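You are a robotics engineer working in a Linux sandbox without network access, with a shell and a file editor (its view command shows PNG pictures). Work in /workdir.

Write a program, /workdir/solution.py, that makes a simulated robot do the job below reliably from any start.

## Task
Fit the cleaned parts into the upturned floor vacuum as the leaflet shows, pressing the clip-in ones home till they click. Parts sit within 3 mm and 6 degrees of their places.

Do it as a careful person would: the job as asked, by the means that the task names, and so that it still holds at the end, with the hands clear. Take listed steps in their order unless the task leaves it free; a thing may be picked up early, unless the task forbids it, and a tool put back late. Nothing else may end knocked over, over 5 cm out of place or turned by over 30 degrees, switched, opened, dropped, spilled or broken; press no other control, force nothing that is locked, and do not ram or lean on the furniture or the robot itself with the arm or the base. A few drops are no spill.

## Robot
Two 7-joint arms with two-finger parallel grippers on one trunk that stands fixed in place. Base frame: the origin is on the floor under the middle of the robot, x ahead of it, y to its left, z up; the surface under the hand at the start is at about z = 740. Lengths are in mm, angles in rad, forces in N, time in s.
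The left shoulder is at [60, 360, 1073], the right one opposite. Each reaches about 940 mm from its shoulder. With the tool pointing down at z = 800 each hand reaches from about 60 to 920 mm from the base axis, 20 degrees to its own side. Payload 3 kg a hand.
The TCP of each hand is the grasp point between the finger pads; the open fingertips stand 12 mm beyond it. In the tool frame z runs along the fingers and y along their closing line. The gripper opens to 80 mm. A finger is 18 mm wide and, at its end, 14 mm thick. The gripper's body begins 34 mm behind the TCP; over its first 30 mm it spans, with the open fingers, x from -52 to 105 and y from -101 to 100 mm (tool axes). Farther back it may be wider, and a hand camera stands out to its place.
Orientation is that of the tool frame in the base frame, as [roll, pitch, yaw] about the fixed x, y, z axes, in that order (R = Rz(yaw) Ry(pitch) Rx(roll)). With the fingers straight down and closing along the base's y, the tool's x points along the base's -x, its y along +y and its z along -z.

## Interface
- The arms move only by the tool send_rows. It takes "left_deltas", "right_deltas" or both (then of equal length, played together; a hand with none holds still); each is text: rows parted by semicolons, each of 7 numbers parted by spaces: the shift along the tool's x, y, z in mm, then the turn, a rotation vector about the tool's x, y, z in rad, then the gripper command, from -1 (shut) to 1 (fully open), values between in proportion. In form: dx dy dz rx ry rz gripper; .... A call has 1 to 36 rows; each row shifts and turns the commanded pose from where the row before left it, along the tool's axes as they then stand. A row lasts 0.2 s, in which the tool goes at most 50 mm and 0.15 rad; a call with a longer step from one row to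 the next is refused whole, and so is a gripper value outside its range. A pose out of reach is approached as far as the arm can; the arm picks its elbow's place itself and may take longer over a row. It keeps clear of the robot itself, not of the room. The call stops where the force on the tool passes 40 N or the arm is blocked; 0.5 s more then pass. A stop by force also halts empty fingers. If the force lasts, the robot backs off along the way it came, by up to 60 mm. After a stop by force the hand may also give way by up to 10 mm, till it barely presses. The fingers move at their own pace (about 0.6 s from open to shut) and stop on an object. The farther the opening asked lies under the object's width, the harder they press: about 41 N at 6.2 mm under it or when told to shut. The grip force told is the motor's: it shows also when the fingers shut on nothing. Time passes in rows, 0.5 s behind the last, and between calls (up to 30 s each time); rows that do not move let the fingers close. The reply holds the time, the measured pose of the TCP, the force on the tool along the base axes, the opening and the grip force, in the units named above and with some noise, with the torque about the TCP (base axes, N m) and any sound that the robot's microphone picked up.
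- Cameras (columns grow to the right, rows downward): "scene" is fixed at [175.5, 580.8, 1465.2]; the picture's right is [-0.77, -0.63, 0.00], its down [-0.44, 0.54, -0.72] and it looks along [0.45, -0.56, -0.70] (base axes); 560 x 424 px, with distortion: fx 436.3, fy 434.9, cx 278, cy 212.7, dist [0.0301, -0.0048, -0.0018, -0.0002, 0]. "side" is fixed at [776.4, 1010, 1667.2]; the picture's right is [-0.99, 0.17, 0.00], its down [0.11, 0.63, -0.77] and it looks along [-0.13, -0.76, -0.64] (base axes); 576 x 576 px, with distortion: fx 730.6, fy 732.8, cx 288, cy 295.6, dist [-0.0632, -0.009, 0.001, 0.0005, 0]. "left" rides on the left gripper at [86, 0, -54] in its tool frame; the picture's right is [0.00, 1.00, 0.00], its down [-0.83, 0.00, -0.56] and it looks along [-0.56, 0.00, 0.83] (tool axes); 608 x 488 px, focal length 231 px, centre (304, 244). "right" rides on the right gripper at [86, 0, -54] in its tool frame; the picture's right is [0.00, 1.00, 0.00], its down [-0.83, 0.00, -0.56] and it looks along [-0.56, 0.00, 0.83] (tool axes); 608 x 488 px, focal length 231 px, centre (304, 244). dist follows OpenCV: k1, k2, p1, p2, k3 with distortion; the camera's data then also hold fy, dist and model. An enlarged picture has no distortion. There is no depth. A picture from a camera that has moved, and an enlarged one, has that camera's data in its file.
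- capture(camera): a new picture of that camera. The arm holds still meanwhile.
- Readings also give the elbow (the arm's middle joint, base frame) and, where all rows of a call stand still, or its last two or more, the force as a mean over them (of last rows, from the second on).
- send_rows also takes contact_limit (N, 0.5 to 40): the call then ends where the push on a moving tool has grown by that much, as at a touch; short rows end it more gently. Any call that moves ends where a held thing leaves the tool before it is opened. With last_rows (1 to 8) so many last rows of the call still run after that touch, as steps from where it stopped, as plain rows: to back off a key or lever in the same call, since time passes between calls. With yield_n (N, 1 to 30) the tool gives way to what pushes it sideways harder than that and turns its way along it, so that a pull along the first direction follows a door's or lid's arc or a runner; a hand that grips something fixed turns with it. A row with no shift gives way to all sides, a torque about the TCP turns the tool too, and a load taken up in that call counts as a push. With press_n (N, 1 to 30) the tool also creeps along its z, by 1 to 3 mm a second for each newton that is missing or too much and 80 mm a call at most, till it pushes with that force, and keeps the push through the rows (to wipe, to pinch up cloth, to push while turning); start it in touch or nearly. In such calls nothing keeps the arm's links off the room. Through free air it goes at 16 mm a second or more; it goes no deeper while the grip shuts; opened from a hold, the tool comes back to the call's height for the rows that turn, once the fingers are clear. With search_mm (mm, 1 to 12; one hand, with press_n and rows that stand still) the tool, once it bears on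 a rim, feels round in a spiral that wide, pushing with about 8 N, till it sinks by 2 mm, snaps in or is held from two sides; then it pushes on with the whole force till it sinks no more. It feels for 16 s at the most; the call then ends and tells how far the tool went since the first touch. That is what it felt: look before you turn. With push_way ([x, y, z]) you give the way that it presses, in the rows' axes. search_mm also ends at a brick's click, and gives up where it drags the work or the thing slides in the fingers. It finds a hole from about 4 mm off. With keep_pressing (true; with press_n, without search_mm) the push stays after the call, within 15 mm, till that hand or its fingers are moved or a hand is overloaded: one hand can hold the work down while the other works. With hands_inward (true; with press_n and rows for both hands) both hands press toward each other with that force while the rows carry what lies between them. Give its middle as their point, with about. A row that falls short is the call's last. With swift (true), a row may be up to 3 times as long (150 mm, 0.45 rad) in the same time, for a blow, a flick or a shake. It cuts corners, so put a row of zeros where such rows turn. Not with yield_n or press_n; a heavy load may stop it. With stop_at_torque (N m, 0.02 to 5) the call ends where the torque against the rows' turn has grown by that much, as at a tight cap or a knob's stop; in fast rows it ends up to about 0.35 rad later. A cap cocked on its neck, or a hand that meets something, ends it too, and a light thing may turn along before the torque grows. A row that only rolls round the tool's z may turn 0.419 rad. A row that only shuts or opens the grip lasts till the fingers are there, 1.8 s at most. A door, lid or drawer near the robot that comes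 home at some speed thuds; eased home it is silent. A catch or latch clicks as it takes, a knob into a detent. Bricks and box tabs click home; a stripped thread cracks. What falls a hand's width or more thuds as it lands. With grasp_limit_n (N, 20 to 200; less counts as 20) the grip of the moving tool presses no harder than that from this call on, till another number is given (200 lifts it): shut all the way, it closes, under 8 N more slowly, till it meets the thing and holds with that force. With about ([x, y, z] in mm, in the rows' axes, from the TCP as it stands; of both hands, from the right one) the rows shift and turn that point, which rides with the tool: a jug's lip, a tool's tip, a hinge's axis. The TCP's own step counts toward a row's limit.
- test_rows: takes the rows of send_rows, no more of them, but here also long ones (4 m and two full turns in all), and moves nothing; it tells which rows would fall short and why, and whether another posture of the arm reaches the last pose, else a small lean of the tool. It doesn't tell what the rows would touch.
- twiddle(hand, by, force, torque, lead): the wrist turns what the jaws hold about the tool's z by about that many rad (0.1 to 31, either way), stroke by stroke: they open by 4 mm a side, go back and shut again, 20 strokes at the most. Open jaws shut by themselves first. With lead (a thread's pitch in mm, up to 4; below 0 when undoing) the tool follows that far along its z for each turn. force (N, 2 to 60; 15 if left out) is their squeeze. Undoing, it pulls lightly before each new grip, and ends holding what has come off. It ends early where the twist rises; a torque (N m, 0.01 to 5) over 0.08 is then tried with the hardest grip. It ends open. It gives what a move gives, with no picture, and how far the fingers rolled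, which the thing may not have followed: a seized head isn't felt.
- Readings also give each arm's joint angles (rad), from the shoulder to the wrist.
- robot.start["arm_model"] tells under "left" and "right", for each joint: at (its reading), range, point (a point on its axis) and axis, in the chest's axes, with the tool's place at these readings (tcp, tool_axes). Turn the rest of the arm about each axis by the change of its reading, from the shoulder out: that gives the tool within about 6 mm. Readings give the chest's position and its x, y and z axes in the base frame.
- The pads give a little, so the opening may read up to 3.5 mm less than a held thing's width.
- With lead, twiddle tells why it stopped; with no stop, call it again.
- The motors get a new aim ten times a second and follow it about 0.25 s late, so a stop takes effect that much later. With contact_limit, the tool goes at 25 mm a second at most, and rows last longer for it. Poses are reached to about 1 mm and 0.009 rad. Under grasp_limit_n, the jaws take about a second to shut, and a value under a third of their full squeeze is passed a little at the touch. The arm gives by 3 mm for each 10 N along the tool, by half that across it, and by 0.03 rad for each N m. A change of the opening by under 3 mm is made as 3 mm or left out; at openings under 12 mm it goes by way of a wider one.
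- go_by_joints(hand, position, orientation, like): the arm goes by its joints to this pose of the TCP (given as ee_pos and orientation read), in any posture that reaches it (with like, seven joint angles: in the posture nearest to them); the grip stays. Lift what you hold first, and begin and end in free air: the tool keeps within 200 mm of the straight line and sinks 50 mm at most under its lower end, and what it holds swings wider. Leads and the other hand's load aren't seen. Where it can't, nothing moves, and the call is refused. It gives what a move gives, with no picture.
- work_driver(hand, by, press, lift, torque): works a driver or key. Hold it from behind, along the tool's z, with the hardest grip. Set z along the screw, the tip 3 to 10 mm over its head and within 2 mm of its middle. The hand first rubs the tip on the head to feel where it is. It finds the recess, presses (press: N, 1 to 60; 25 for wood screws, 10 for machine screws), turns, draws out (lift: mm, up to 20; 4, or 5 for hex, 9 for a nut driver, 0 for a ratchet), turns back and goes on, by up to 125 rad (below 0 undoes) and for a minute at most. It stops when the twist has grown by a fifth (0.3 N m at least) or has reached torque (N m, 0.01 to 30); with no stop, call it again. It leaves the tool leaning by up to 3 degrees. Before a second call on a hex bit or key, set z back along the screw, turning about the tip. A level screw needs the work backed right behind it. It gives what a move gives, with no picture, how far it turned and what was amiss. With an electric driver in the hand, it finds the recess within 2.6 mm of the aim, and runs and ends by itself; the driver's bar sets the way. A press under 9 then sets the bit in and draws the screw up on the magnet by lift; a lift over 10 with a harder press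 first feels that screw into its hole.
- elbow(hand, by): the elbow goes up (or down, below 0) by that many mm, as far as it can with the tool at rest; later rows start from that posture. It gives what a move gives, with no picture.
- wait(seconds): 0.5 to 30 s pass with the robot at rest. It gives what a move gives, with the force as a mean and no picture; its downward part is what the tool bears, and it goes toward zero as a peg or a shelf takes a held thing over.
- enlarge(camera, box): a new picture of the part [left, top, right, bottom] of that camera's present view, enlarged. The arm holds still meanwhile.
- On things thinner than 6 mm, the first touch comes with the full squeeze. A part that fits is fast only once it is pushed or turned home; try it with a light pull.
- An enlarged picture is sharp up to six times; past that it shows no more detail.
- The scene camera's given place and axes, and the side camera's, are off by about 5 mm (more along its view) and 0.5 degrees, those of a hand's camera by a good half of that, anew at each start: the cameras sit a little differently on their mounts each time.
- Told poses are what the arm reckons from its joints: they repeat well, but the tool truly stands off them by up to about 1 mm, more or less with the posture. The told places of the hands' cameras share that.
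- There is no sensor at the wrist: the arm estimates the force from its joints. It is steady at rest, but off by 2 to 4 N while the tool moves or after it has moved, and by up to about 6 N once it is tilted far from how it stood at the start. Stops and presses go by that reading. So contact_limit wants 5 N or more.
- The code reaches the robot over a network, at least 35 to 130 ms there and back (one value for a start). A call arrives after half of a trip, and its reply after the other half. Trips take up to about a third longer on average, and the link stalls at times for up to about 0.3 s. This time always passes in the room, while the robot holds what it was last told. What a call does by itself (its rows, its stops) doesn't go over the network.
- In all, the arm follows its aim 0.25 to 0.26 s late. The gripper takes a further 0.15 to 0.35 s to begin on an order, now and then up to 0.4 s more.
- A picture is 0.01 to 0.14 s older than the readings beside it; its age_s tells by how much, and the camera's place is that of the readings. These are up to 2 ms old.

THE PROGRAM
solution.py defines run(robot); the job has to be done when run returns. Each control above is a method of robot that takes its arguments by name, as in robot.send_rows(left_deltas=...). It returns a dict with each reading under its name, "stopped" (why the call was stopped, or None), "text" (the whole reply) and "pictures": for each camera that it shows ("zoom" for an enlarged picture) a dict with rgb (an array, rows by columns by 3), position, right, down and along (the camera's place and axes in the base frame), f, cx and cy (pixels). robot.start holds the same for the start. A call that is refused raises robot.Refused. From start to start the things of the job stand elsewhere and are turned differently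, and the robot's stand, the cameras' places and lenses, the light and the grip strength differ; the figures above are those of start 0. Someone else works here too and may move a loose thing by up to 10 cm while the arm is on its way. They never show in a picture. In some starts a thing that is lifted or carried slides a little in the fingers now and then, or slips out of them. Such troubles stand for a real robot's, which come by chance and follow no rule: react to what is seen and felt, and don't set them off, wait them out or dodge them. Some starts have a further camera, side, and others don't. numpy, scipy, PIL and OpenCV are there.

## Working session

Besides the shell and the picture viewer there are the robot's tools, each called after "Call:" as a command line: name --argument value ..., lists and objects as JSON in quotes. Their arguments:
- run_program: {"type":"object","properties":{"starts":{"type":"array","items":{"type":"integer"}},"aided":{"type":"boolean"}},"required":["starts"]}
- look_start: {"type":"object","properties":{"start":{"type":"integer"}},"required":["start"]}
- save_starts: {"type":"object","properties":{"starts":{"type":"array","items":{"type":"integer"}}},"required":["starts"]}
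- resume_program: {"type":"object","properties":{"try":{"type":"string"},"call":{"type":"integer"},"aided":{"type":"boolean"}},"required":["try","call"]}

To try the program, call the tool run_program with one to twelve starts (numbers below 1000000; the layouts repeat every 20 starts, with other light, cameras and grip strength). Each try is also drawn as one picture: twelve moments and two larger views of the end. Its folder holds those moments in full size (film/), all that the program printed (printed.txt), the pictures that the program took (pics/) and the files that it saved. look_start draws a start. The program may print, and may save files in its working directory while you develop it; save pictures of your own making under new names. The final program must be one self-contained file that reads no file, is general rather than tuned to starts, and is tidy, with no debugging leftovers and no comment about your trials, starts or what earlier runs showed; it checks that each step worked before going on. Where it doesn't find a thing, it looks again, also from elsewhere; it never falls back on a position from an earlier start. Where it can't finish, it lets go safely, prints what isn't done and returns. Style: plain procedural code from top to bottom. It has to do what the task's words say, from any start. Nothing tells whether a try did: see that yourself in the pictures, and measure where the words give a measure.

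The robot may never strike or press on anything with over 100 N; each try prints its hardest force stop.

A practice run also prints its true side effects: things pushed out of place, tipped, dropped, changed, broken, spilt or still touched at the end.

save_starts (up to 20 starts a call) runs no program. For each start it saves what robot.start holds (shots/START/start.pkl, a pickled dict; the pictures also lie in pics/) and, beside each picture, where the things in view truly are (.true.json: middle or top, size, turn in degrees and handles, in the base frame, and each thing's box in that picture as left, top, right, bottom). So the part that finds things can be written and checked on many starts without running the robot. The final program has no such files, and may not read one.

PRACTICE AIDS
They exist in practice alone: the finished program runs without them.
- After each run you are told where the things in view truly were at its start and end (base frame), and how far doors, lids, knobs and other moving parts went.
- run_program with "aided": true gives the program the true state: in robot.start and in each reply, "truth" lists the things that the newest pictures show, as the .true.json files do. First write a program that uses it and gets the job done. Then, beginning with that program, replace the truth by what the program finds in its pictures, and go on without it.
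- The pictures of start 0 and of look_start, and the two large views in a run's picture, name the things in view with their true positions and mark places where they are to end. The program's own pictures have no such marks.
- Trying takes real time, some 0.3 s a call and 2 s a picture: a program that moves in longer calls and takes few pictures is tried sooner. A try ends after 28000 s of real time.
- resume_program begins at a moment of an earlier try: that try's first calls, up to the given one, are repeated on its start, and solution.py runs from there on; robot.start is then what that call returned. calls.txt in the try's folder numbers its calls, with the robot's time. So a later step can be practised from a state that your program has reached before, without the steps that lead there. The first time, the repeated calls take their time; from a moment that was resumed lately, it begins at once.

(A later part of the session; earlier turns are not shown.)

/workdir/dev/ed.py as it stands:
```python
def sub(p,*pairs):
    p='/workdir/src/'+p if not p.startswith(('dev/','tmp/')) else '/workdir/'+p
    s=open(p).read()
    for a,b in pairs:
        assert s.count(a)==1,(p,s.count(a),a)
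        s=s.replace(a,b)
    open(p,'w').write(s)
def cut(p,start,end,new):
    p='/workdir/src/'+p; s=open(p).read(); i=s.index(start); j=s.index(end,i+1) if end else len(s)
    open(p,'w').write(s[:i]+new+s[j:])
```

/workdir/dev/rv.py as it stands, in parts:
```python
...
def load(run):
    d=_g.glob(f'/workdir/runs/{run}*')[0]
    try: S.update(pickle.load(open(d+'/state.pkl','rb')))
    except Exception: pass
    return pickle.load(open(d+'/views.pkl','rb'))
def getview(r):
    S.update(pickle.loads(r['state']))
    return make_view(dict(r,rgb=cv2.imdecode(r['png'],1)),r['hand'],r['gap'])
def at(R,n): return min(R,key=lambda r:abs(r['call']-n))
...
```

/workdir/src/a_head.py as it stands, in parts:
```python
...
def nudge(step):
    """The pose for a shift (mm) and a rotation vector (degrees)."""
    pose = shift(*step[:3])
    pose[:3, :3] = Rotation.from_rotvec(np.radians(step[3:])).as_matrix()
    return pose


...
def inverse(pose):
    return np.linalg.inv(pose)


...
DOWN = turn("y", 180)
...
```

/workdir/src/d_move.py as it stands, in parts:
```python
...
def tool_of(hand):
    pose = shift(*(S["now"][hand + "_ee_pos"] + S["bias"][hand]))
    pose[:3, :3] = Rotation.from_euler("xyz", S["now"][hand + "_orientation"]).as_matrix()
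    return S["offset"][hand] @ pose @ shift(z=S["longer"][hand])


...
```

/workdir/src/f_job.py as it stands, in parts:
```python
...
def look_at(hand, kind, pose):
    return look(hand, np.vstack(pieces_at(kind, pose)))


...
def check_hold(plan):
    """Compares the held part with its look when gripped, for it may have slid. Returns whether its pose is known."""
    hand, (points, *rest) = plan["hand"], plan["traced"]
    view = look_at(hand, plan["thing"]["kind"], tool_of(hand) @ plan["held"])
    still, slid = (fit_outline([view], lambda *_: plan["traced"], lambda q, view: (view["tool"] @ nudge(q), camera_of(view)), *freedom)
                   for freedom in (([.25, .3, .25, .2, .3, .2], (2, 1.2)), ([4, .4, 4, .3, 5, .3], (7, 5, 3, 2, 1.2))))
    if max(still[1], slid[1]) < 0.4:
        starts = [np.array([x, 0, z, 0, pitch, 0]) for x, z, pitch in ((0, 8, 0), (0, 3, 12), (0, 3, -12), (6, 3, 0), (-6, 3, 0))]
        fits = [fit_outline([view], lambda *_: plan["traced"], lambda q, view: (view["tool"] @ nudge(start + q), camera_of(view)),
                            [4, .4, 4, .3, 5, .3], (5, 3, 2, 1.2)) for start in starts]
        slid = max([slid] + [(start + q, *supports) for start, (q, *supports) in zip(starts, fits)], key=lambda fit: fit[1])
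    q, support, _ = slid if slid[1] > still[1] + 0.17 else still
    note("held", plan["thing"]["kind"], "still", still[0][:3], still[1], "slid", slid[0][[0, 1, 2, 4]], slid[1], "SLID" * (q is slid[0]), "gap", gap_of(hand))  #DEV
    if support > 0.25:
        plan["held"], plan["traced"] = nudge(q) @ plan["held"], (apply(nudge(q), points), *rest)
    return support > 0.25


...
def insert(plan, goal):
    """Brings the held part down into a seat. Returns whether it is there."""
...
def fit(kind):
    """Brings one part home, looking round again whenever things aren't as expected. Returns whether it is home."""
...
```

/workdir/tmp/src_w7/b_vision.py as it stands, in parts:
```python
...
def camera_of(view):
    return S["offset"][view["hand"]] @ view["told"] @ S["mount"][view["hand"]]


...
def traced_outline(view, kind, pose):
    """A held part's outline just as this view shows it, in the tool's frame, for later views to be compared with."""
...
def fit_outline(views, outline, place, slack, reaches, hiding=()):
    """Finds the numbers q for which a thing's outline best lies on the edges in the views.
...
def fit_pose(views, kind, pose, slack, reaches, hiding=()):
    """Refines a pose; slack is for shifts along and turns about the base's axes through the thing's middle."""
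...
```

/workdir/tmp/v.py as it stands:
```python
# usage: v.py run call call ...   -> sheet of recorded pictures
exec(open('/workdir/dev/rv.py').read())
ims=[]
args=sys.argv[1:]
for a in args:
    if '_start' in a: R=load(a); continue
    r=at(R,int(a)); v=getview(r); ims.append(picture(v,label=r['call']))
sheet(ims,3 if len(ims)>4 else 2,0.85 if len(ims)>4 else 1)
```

View /workdir/tmp/a.png

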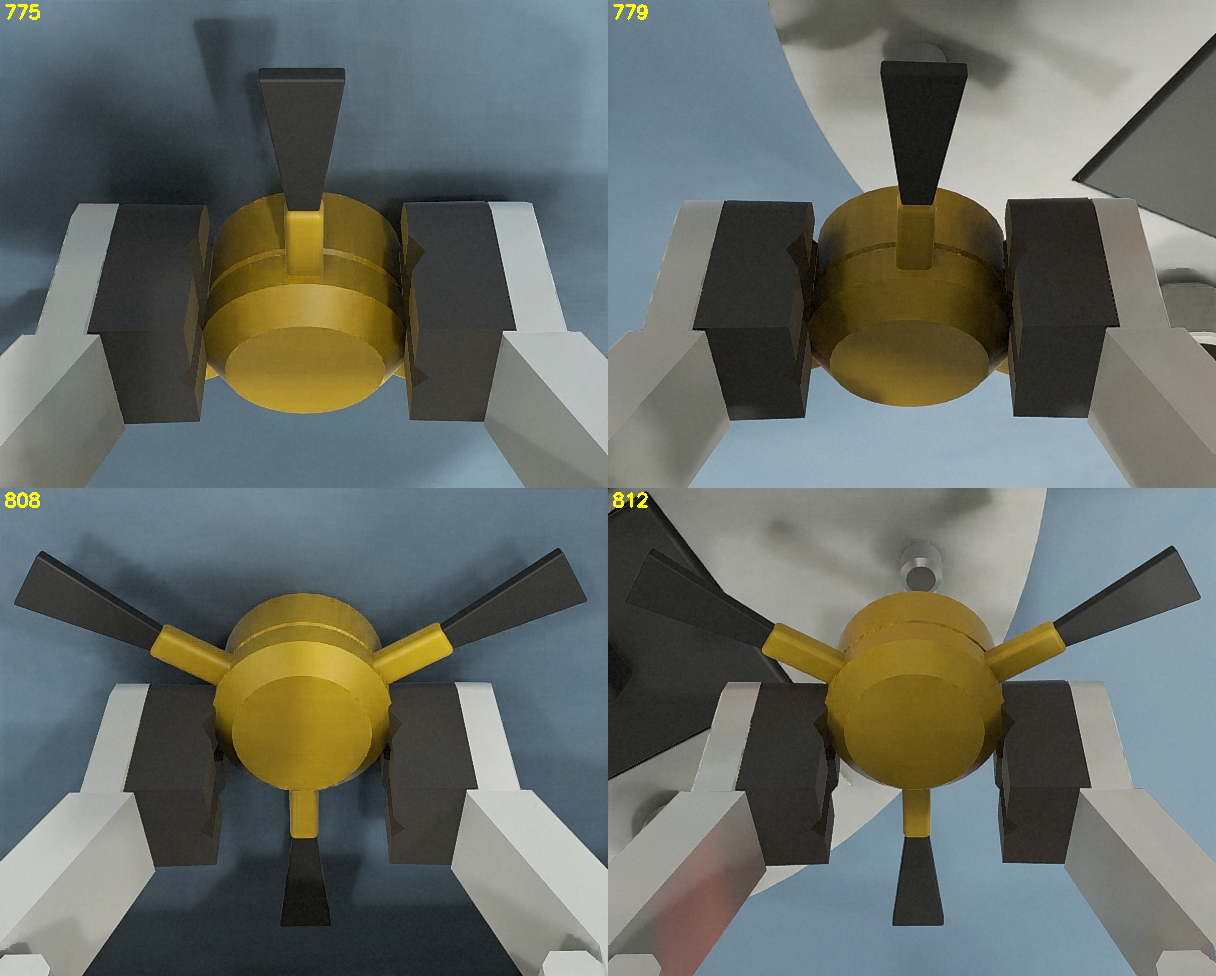

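```bash
cd /workdir && python3 - <<'E'
import sys; sys.path.insert(0,'dev')
from ed import sub
sub('f_job.py',("""    still, slid = (fit_outline([view], lambda *_: plan["traced"], lambda q, view: (view["tool"] @ nudge(q), camera_of(view)), *freedom)
                   for freedom in (([.25, .3, .25, .2, .3, .2], (2, 1.2)), ([4, .4, 4, .3, 5, .3], (7, 5, 3, 2, 1.2))))
    if max(still[1], slid[1]) < 0.4:
        starts = [np.array([x, 0, z, 0, pitch, 0]) for x, z, pitch in ((0, 8, 0), (0, 3, 12), (0, 3, -12), (6, 3, 0), (-6, 3, 0))]
        fits = [fit_outline([view], lambda *_: plan["traced"], lambda q, view: (view["tool"] @ nudge(start + q), camera_of(view)),
                            [4, .4, 4, .3, 5, .3], (5, 3, 2, 1.2)) for start in starts]
        slid = max([slid] + [(start + q, *supports) for start, (q, *supports) in zip(starts, fits)], key=lambda fit: fit[1])
    q, support, _ = slid if slid[1] > still[1] + 0.17 else still
""","""    spin = 2.5 if kind == "brush" else 0.25  # a round hub can roll between the pads

    def matched(slack, reaches, x=0, z=0, pitch=0):
        start = np.array([x, 0, z, 0, pitch, 0])
        q, support, _ = fit_outline([view], lambda *_: plan["traced"],
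                                    lambda q, view: (view["tool"] @ nudge(start + q), camera_of(view)), slack + [spin], reaches)
        return start + q, support

    still = matched([.25, .3, .25, .2, .3], (3, 2, 1.2) if kind == "brush" else (2, 1.2))
    slid = matched([4, .4, 4, .3, 5], (7, 5, 3, 2, 1.2))
    if max(still[1], slid[1]) < 0.4:
        starts = (0, 8, 0), (0, 3, 12), (0, 3, -12), (6, 3, 0), (-6, 3, 0)
        slid = max([slid] + [matched([4, .4, 4, .3, 5], (5, 3, 2, 1.2), *start) for start in starts], key=lambda fit: fit[1])
    q, support = slid if slid[1] > still[1] + 0.17 else still
"""),
("""    hand, (points, *rest) = plan["hand"], plan["traced"]
    view = look_at(hand, plan["thing"]["kind"], tool_of(hand) @ plan["held"])
""","""    hand, kind, (points, *rest) = plan["hand"], plan["thing"]["kind"], plan["traced"]
    view = look_at(hand, kind, tool_of(hand) @ plan["held"])
"""),
('''"still", still[0][:3], still[1]''','''"still", still[0][[0, 1, 2, 5]], still[1]'''))
E
cat > tmp/t2.py <<'E'
exec(open('/workdir/dev/rv.py').read())
import re
def note(*a): print(*[np.round(x,1) if isinstance(x,np.ndarray) else round(x,2) if isinstance(x,float) else x for x in a[1:]])
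for run in sys.argv[1:]:
    R=load(run); L=open(_g.glob(f'/workdir/runs/{run}*')[0]+'/log.txt').read()
    for m in re.finditer(r'===== brush \w+ \[([^\]]*)\].*?\[(\d+) t\d+\] gripped brush.*?\[(\d+) t\d+\] held brush',L,re.S):
        v=getview(at(R,int(m[2]))); g=nudge(np.array(eval(m[1]),float))@inverse(DOWN)
        p=v['tool']@inverse(g); p=fit_pose([v],'brush',p,[1.5,1.5,.1,.1,.1,1],(4,2.5,1.5,1))[0]
        plan={'hand':v['hand'],'thing':{'kind':'brush'},'held':inverse(v['tool'])@p,'traced':traced_outline(v,'brush',p)}
        w=getview(at(R,int(m[3]))); look_at=lambda *a:w; tool_of=lambda h:w['tool']; gap_of=lambda h:0
        print(run,end=' '); check_hold(plan)
E
OMP_NUM_THREADS=1 python3 tmp/t2.py 029_start167 029_start169 028_start160 028_start161 029_start164 029_start159 029_start168
```

```text
029_start167 brush still [0.1 0.1 0.1 2.5] 0.86 slid [-0.3  0.2  0.6 -0.1] 0.86  gap 0
029_start167 brush still [-0.  0.  0. -0.] 0.81 slid [-0.  0.  0.  0.] 0.81  gap 0
029_start169 brush still [-0.  0.  0.  0.] 0.99 slid [-0.1  0.   0.1  0. ] 0.99  gap 0
029_start169 brush still [-0.   0.  -0.  -0.1] 0.79 slid [-0.1  0.  -0.  -0.1] 0.78  gap 0
028_start160 brush still [-0. -0. -0.  0.] 0.98 slid [ 0.  -0.  -0.  -0.1] 0.98  gap 0
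028_start160 brush still [-0. -0. -0.  0.] 0.9 slid [-0.1 -0.   0.1 -0.3] 0.9  gap 0
028_start161 brush still [-0.  0. -0. -0.] 0.54 slid [ 0.   0.  -0.1  0.1] 0.53  gap 0
028_start161 brush still [-0.   0.  -0.  -0.1] 0.98 slid [-0.2  0.   0.1 -0. ] 0.99  gap 0
028_start161 brush still [-0.  0. -0.  0.] 0.99 slid [-0.  0. -0.  0.] 0.99  gap 0
029_start164 brush still [-0.  -0.  -0.1  0. ] 0.89 slid [ 0.1 -0.  -0.2 -0.3] 0.89  gap 0
029_start164 brush still [0. 0. 0. 0.] 0.53 slid [ 0.1  0.  -0.   0. ] 0.53  gap 0
029_start159 brush still [-0. -0. -0. -0.] 0.61 slid [-0.2 -0.   0.1 -0.1] 0.61  gap 0
029_start159 brush still [0.  0.  0.  0.1] 1.0 slid [-0.2  0.   0.2 -0.1] 1.0  gap 0
029_start168 brush still [ 0. -0.  0. -0.] 0.99 slid [-0. -0.  0. -0.] 0.99  gap 0
029_start168 brush still [-0.   0.  -0.   0.1] 0.63 slid [-0.1  0.   0.  -0.1] 0.62  gap 0
```

```bash
cd /workdir && grep -l -E "again (caster|wheel|cover|filter)" runs/02*/log.txt | while read f; do grep -E "again (caster|wheel|cover|filter)" $f | sed "s|^|$(echo $f | cut -c6-17) |" | cut -c1-150; done | awk '{print}' | head -70
```

```text
022_start111 [334 t476] again filter 4 [(0.85, False), (0.35, True), (0.35, True)] at [387, -278, 757] tilt 0
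022_start111 [899 t1129] again caster 4 [(0.05, False), (0.05, False), (0.04, True)] at [696, 141, 752] tilt 90
022_start111 [966 t1223] again caster 4 [(0.1, True), (0.1, True), (0.09, True)] at [591, 58, 810] tilt 2
022_start111 [1028 t1306] again caster 4 [(0.1, True), (0.1, True), (0.09, True)] at [591, 58, 809] tilt 2
022_start112 [577 t814] again wheel 4 [(0.77, False), (0.56, True), (0.55, True)] at [700, 377, 756] tilt 90
022_start115 [501 t728] again wheel 4 [(0.84, False), (0.7, True), (0.14, True)] at [499, 243, 756] tilt 90
022_start117 [508 t757] again wheel 4 [(0.89, False), (0.74, True), (0.74, True)] at [722, 352, 754] tilt 90
024_start111 [433 t654] again wheel 4 [(0.8, False), (0.6, True), (0.6, True)] at [312, -176, 756] tilt 90
024_start115 [475 t670] again wheel 4 [(0.72, False), (0.22, True), (0.13, False)] at [655, 125, 755] tilt 90
024_start126 [439 t628] again wheel 4 [(0.86, False), (0.7, True), (0.7, True)] at [729, 430, 755] tilt 90
024_start126 [659 t955] again caster 4 [(0.66, False), (0.03, True), (0.02, True)] at [387, -182, 752] tilt 90
024_start130 [681 t931] again caster 4 [(0.77, False), (0.12, True), (0.04, False)] at [334, -391, 753] tilt 90
025_start143 [488 t850] again wheel 4 [(0.03, True), (0.03, True), (0.02, False)] at [314, 96, 796] tilt 4
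025_start143 [547 t973] again wheel 4 [(0.03, True), (0.03, True), (0.01, False)] at [316, 100, 795] tilt 5
025_start143 [696 t1231] again wheel 4 [(0.03, True), (0.03, True), (0.02, False)] at [315, 100, 795] tilt 4
025_start147 [474 t829] again wheel 4 [(0.86, False), (0.74, True), (0.74, True)] at [677, 123, 756] tilt 90
025_start148 [537 t911] again wheel 4 [(0.88, False), (0.76, True), (0.24, False)] at [560, 226, 757] tilt 90
025_start149 [416 t714] again wheel 4 [(0.86, False), (0.73, True), (0.18, False)] at [690, 422, 755] tilt 90
026_start140 [181 t271] again cover 4 [(0.67, False), (0.47, True), (0.47, True)] at [645, -211, 747] tilt 0 TRUE [645, -212, 747] tilt 0
026_start142 [152 t256] again filter 4 [(0.59, False), (0.04, False), (0.03, False)] at [546, -183, 758] tilt 0 TRUE [544, -183, 757] tilt 0
026_start142 [297 t492] again cover 4 [(0.51, False), (0.31, True), (0.3, True)] at [591, -144, 747] tilt 0 TRUE [590, -143, 747] tilt 0
026_start144 [183 t284] again cover 4 [(0.37, True), (0.37, True), (0.37, False)] at [565, -229, 756] tilt 1 TRUE [565, -229, 747] tilt 180
026_start144 [212 t327] again cover 4 [(0.39, True), (0.39, True), (0.38, True)] at [565, -228, 756] tilt 1 TRUE [565, -229, 747] tilt 180
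026_start144 [250 t386] again cover 4 [(0.34, True), (0.34, True), (0.33, True)] at [565, -228, 757] tilt 1 TRUE [565, -229, 747] tilt 180
026_start144 [279 t427] again cover 4 [(0.41, True), (0.41, True), (0.4, True)] at [565, -229, 756] tilt 1 TRUE [565, -229, 747] tilt 180
026_start144 [309 t472] again cover 4 [(0.42, True), (0.42, True), (0.41, True)] at [565, -229, 756] tilt 1 TRUE [565, -229, 747] tilt 180
026_start144 [338 t512] again cover 4 [(0.43, True), (0.43, True), (0.43, True)] at [565, -229, 756] tilt 1 TRUE [565, -229, 747] tilt 180
026_start144 [371 t559] again cover 4 [(0.41, True), (0.41, True), (0.41, True)] at [565, -229, 757] tilt 1 TRUE [565, -229, 747] tilt 180
026_start144 [404 t604] again cover 4 [(0.42, True), (0.42, True), (0.41, True)] at [565, -229, 757] tilt 1 TRUE [565, -229, 747] tilt 180
026_start144 [434 t648] again cover 4 [(0.4, True), (0.4, True), (0.4, True)] at [565, -229, 756] tilt 1
026_start144 [471 t714] again cover 4 [(0.33, True), (0.27, False), (0.05, True)] at [565, -228, 756] tilt 1
026_start144 [500 t757] again cover 4 [(0.37, True), (0.37, True), (0.36, True)] at [565, -228, 756] tilt 1
026_start144 [529 t797] again cover 4 [(0.41, True), (0.4, True), (0.4, True)] at [565, -229, 756] tilt 1
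026_start144 [559 t842] again cover 4 [(0.37, True), (0.37, True), (0.34, True)] at [565, -229, 756] tilt 1 TRUE [564, -229, 747] tilt 180
026_start144 [588 t883] again cover 4 [(0.4, True), (0.4, True), (0.4, True)] at [565, -229, 756] tilt 1 TRUE [564, -229, 747] tilt 180
026_start144 [621 t930] again cover 4 [(0.44, True), (0.43, True), (0.43, True)] at [565, -229, 756] tilt 1 TRUE [564, -229, 747] tilt 180
026_start144 [659 t990] again cover 4 [(0.33, True), (0.32, True), (0.32, True)] at [554, -232, 756] tilt 1
026_start153 [180 t272] again cover 4 [(0.31, True), (0.31, True), (0.31, True)] at [525, -67, 778] tilt 54 TRUE [526, -67, 778] tilt 54
026_start153 [204 t305] again cover 4 [(0.27, True), (0.27, True), (0.27, True)] at [525, -67, 778] tilt 55 TRUE [526, -67, 778] tilt 54
026_start153 [783 t1143] again filter 4 [(0.83, False), (0.7, True), (0.7, True)] at [593, -159, 758] tilt 0 TRUE [594, -159, 757] tilt 0
026_start153 [975 t1486] again wheel 4 [(0.89, False), (0.74, True), (0.74, True)] at [492, 327, 755] tilt 90 TRUE [494, 326, 755] tilt 90
026_start153 [1018 t1573] again wheel 4 [(0.9, False), (0.75, True), (0.75, True)] at [492, 327, 755] tilt 90 TRUE [494, 327, 755] tilt 90
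026_start153 [1128 t1755] again wheel 4 [(0.83, False), (0.69, True), (0.68, True)] at [603, 275, 755] tilt 90 TRUE [604, 275, 755] tilt 90
026_start153 [1255 t1946] again caster 4 [(0.77, False), (0.47, True), (0.4, True)] at [537, -82, 752] tilt 90 TRUE [538, -82, 752] tilt 90
026_start153 [1302 t2016] again caster 4 [(0.6, False), (0.31, True), (0.29, True)] at [612, 378, 752] tilt 90 TRUE [613, 378, 752] tilt 90
026_start153 [1355 t2082] again caster 4 [(0.02, False), (0.02, False), (0.02, False)] at [298, 190, 752] tilt 90 TRUE [93, 315, 14] tilt 126
026_start153 [1438 t2203] again caster 4 [(0.02, False), (0.01, False), (0.01, False)] at [298, 190, 752] tilt 90 TRUE [93, 315, 14] tilt 126
026_start153 [1526 t2342] again caster 4 [(0.02, False), (0.01, False), (0.01, False)] at [294, 192, 752] tilt 90 TRUE [93, 315, 14] tilt 126
028_start157 [337 t505] again filter 4 [(0.67, False), (0.58, True), (0.58, True)] at [477, -376, 758] tilt 0
028_start159 [675 t907] again caster 4 [(0.02, True), (0.01, True), (0.01, True)] at [462, 130, 812] tilt 73
028_start159 [744 t993] again caster 4 [(0.03, True), (0.03, True), (0.03, True)] at [464, 136, 808] tilt 59
028_start159 [813 t1094] again caster 4 [(0.04, True), (0.03, True), (0.03, True)] at [464, 137, 809] tilt 63
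028_start159 [890 t1203] again caster 4 [(0.03, True), (0.03, True), (0.03, True)] at [463, 137, 812] tilt 79
028_start159 [959 t1298] again caster 4 [(0.03, True), (0.03, True), (0.03, True)] at [464, 138, 815] tilt 103
028_start163 [137 t217] again cover 4 [(0.89, False), (0.77, True), (0.74, True)] at [629, -266, 747] tilt 0
028_start163 [536 t819] again wheel 4 [(0.81, False), (0.59, True), (0.59, True)] at [552, 451, 755] tilt 90
028_start163 [654 t1010] again wheel 4 [(0.82, False), (0.68, True), (0.4, True)] at [678, 464, 755] tilt 90
028_start163 [773 t1196] again caster 4 [(0.65, False), (0.32, True), (0.1, True)] at [454, -313, 752] tilt 90
029_start164 [544 t796] again wheel 4 [(0.75, False), (0.61, True), (0.61, True)] at [584, 170, 755] tilt 90
029_start167 [521 t738] again wheel 4 [(0.92, False), (0.78, True), (0.76, True)] at [660, 124, 755] tilt 90
029_start167 [565 t827] again wheel 4 [(0.69, False), (0.58, True), (0.58, True)] at [475, 150, 770] tilt 0
029_start169 [511 t756] again wheel 4 [(0.8, False), (0.66, True), (0.66, True)] at [618, 301, 756] tilt 90
```

```bash
cd /workdir && cat > tmp/st.py <<'E'
import re,glob,collections
C=collections.defaultdict(lambda:[0,0,0,[]]); per={}
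for f in sorted(glob.glob('/workdir/runs/0[2-9]*/log.txt')):
    L=open(f).read()
    if 'DROPPED' in L or f[14:17] in('020','021','023'): continue
    for blk in L.split('] ===== ')[1:]:
        m=re.search(r'gripped (\D+) ([\d.]+)',blk)
        if not m: continue
        k=m[1] if m[1]!='wheel' else 'wheel%d'%(round(float(m[2])/20)*20)
        if k=='wheel80': k+='side' if blk.split('[')[1].startswith('-8,0,24') else 'top'
        c=C[k]; c[0]+=1
        s=re.findall(r'slid \[([^\]]*)\] [\d.]+ SLID',blk); lost='left the tool' in blk or 'LOST' in blk
        c[1]+=bool(s); c[2]+=lost; c[3]+=s[:1]
        p=per.setdefault(f[14:26],[0,0]); p[0]+=bool(s); p[1]+=lost
for k,c in C.items(): print(k,c[:3],' '.join(c[3][:7]))
print(' '.join(f'{k[9:]}:{v[0]}/{v[1]}' for k,v in per.items()))
E
python3 tmp/st.py; OMP_NUM_THREADS=1 python3 tmp/v.py 029_start167 489 496 029_start164 523 028_start163 451
```

```text
battery [34, 1, 0] 1.4,0,2.5,1.1
cover [33, 2, 0] -0.4,0,2.4,-0.9 -0.8,0,3.8,-0.5
rubber roller [36, 0, 3] 
bristle roller [35, 3, 1] 0.1,-0.1,9.1,1.3 -0.2,0,-0.8,0.3 -0.4,0,-1.4,-0.5
guard [33, 0, 0] 
cup [33, 1, 0] -1.1,0.1,4.4,-1.0
filter [35, 2, 1] -0.5,0,3.4,-1.0 -0.7,0,4,-1.0
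lid [39, 6, 1] 0.6,0.1,5.4,-1.6 -1.2,0.1,5.8,-1.3 1,-0.1,2.5,-1.1 0.3,0,6.3,-1.0 -1,-0.1,4.5,-1.4 -0.1,0,4.5,0.2
wheel60 [20, 1, 3] 0.1,0.1,5.1,0.5
wheel80side [82, 3, 11] -0.1,0,-0.1,0.3 -0.1,0,-0.2,-0.1 -0.3,0,-0.2,0.5
wheel20 [67, 3, 1] 0.8,0.2,12.6,-1.0 1.9,-0.1,6.7,-0.6 0.8,0,-1.1,-0.6
wheel80top [21, 0, 0] 
caster [47, 5, 2] 0.1,0,2,11.9 1.4,0,1.7,0.3 0.3,0,1.1,-1.3 2.4,0,2.7,0.4 1,-0.1,1.5,0.2
brush [62, 1, 1] 0.2,0,0.4,2.7
111:0/0 112:1/2 114:0/0 115:3/1 117:2/0 119:0/0 158:0/2 111:0/0 115:3/0 116:1/0 126:1/2 130:3/1 133:1/0 141:0/0 143:1/1 145:0/0 146:0/0 147:0/0 148:0/1 149:1/1 157:2/2 159:0/0 160:0/0 161:0/1 162:2/2 163:1/3 159:0/0 164:2/1 165:0/0 166:0/1 167:3/2 168:0/0 169:1/1
```

View /workdir/tmp/a.png

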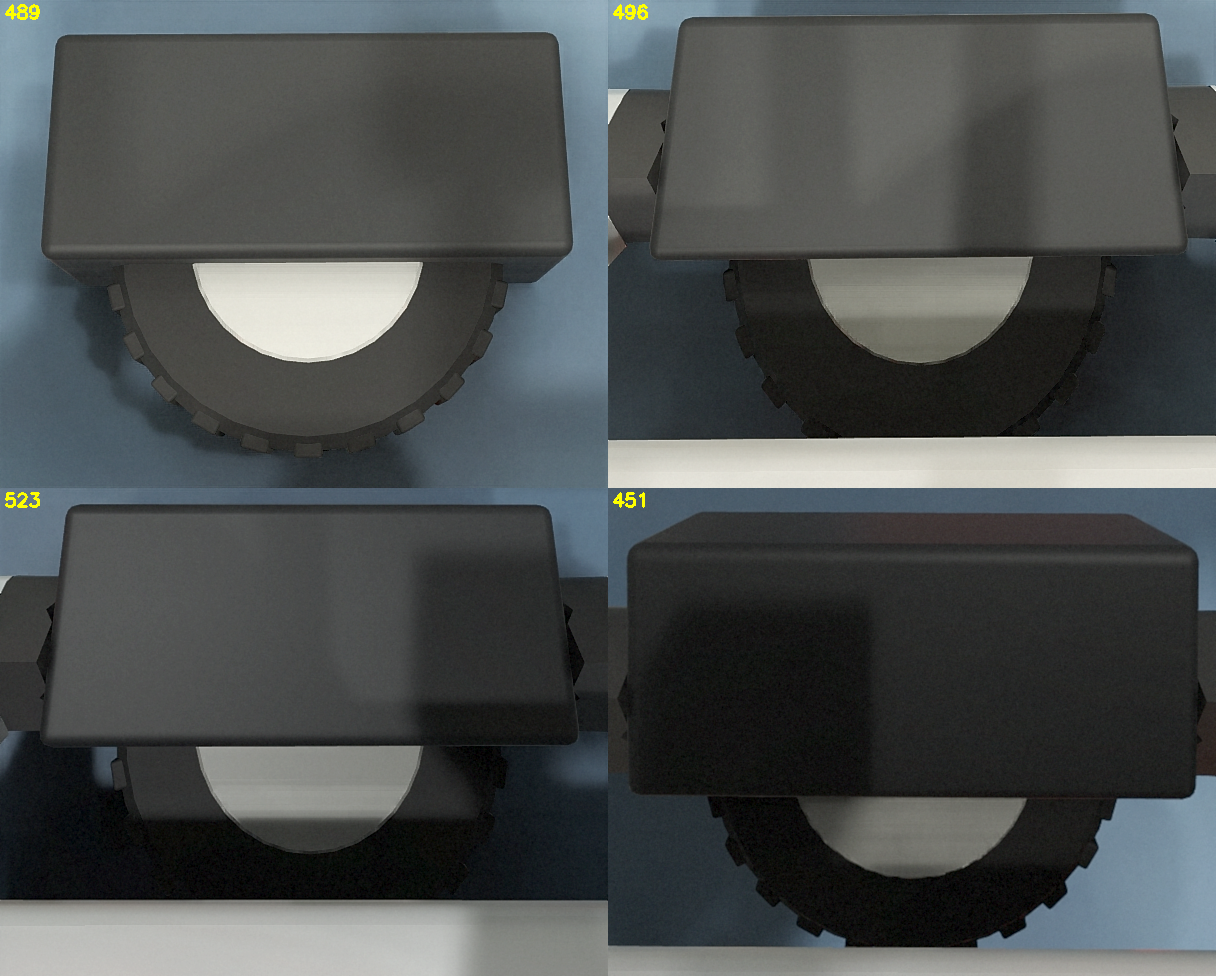

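```bash
cd /workdir && ls && wc -l src/*.py
```

```text
dev
pics
runs
shots
solution.py
src
start0
tmp
  125 src/a_head.py
  271 src/b_vision.py
  341 src/c_find.py
  148 src/d_move.py
  302 src/e_plan.py
  580 src/f_job.py
 1767 total
```

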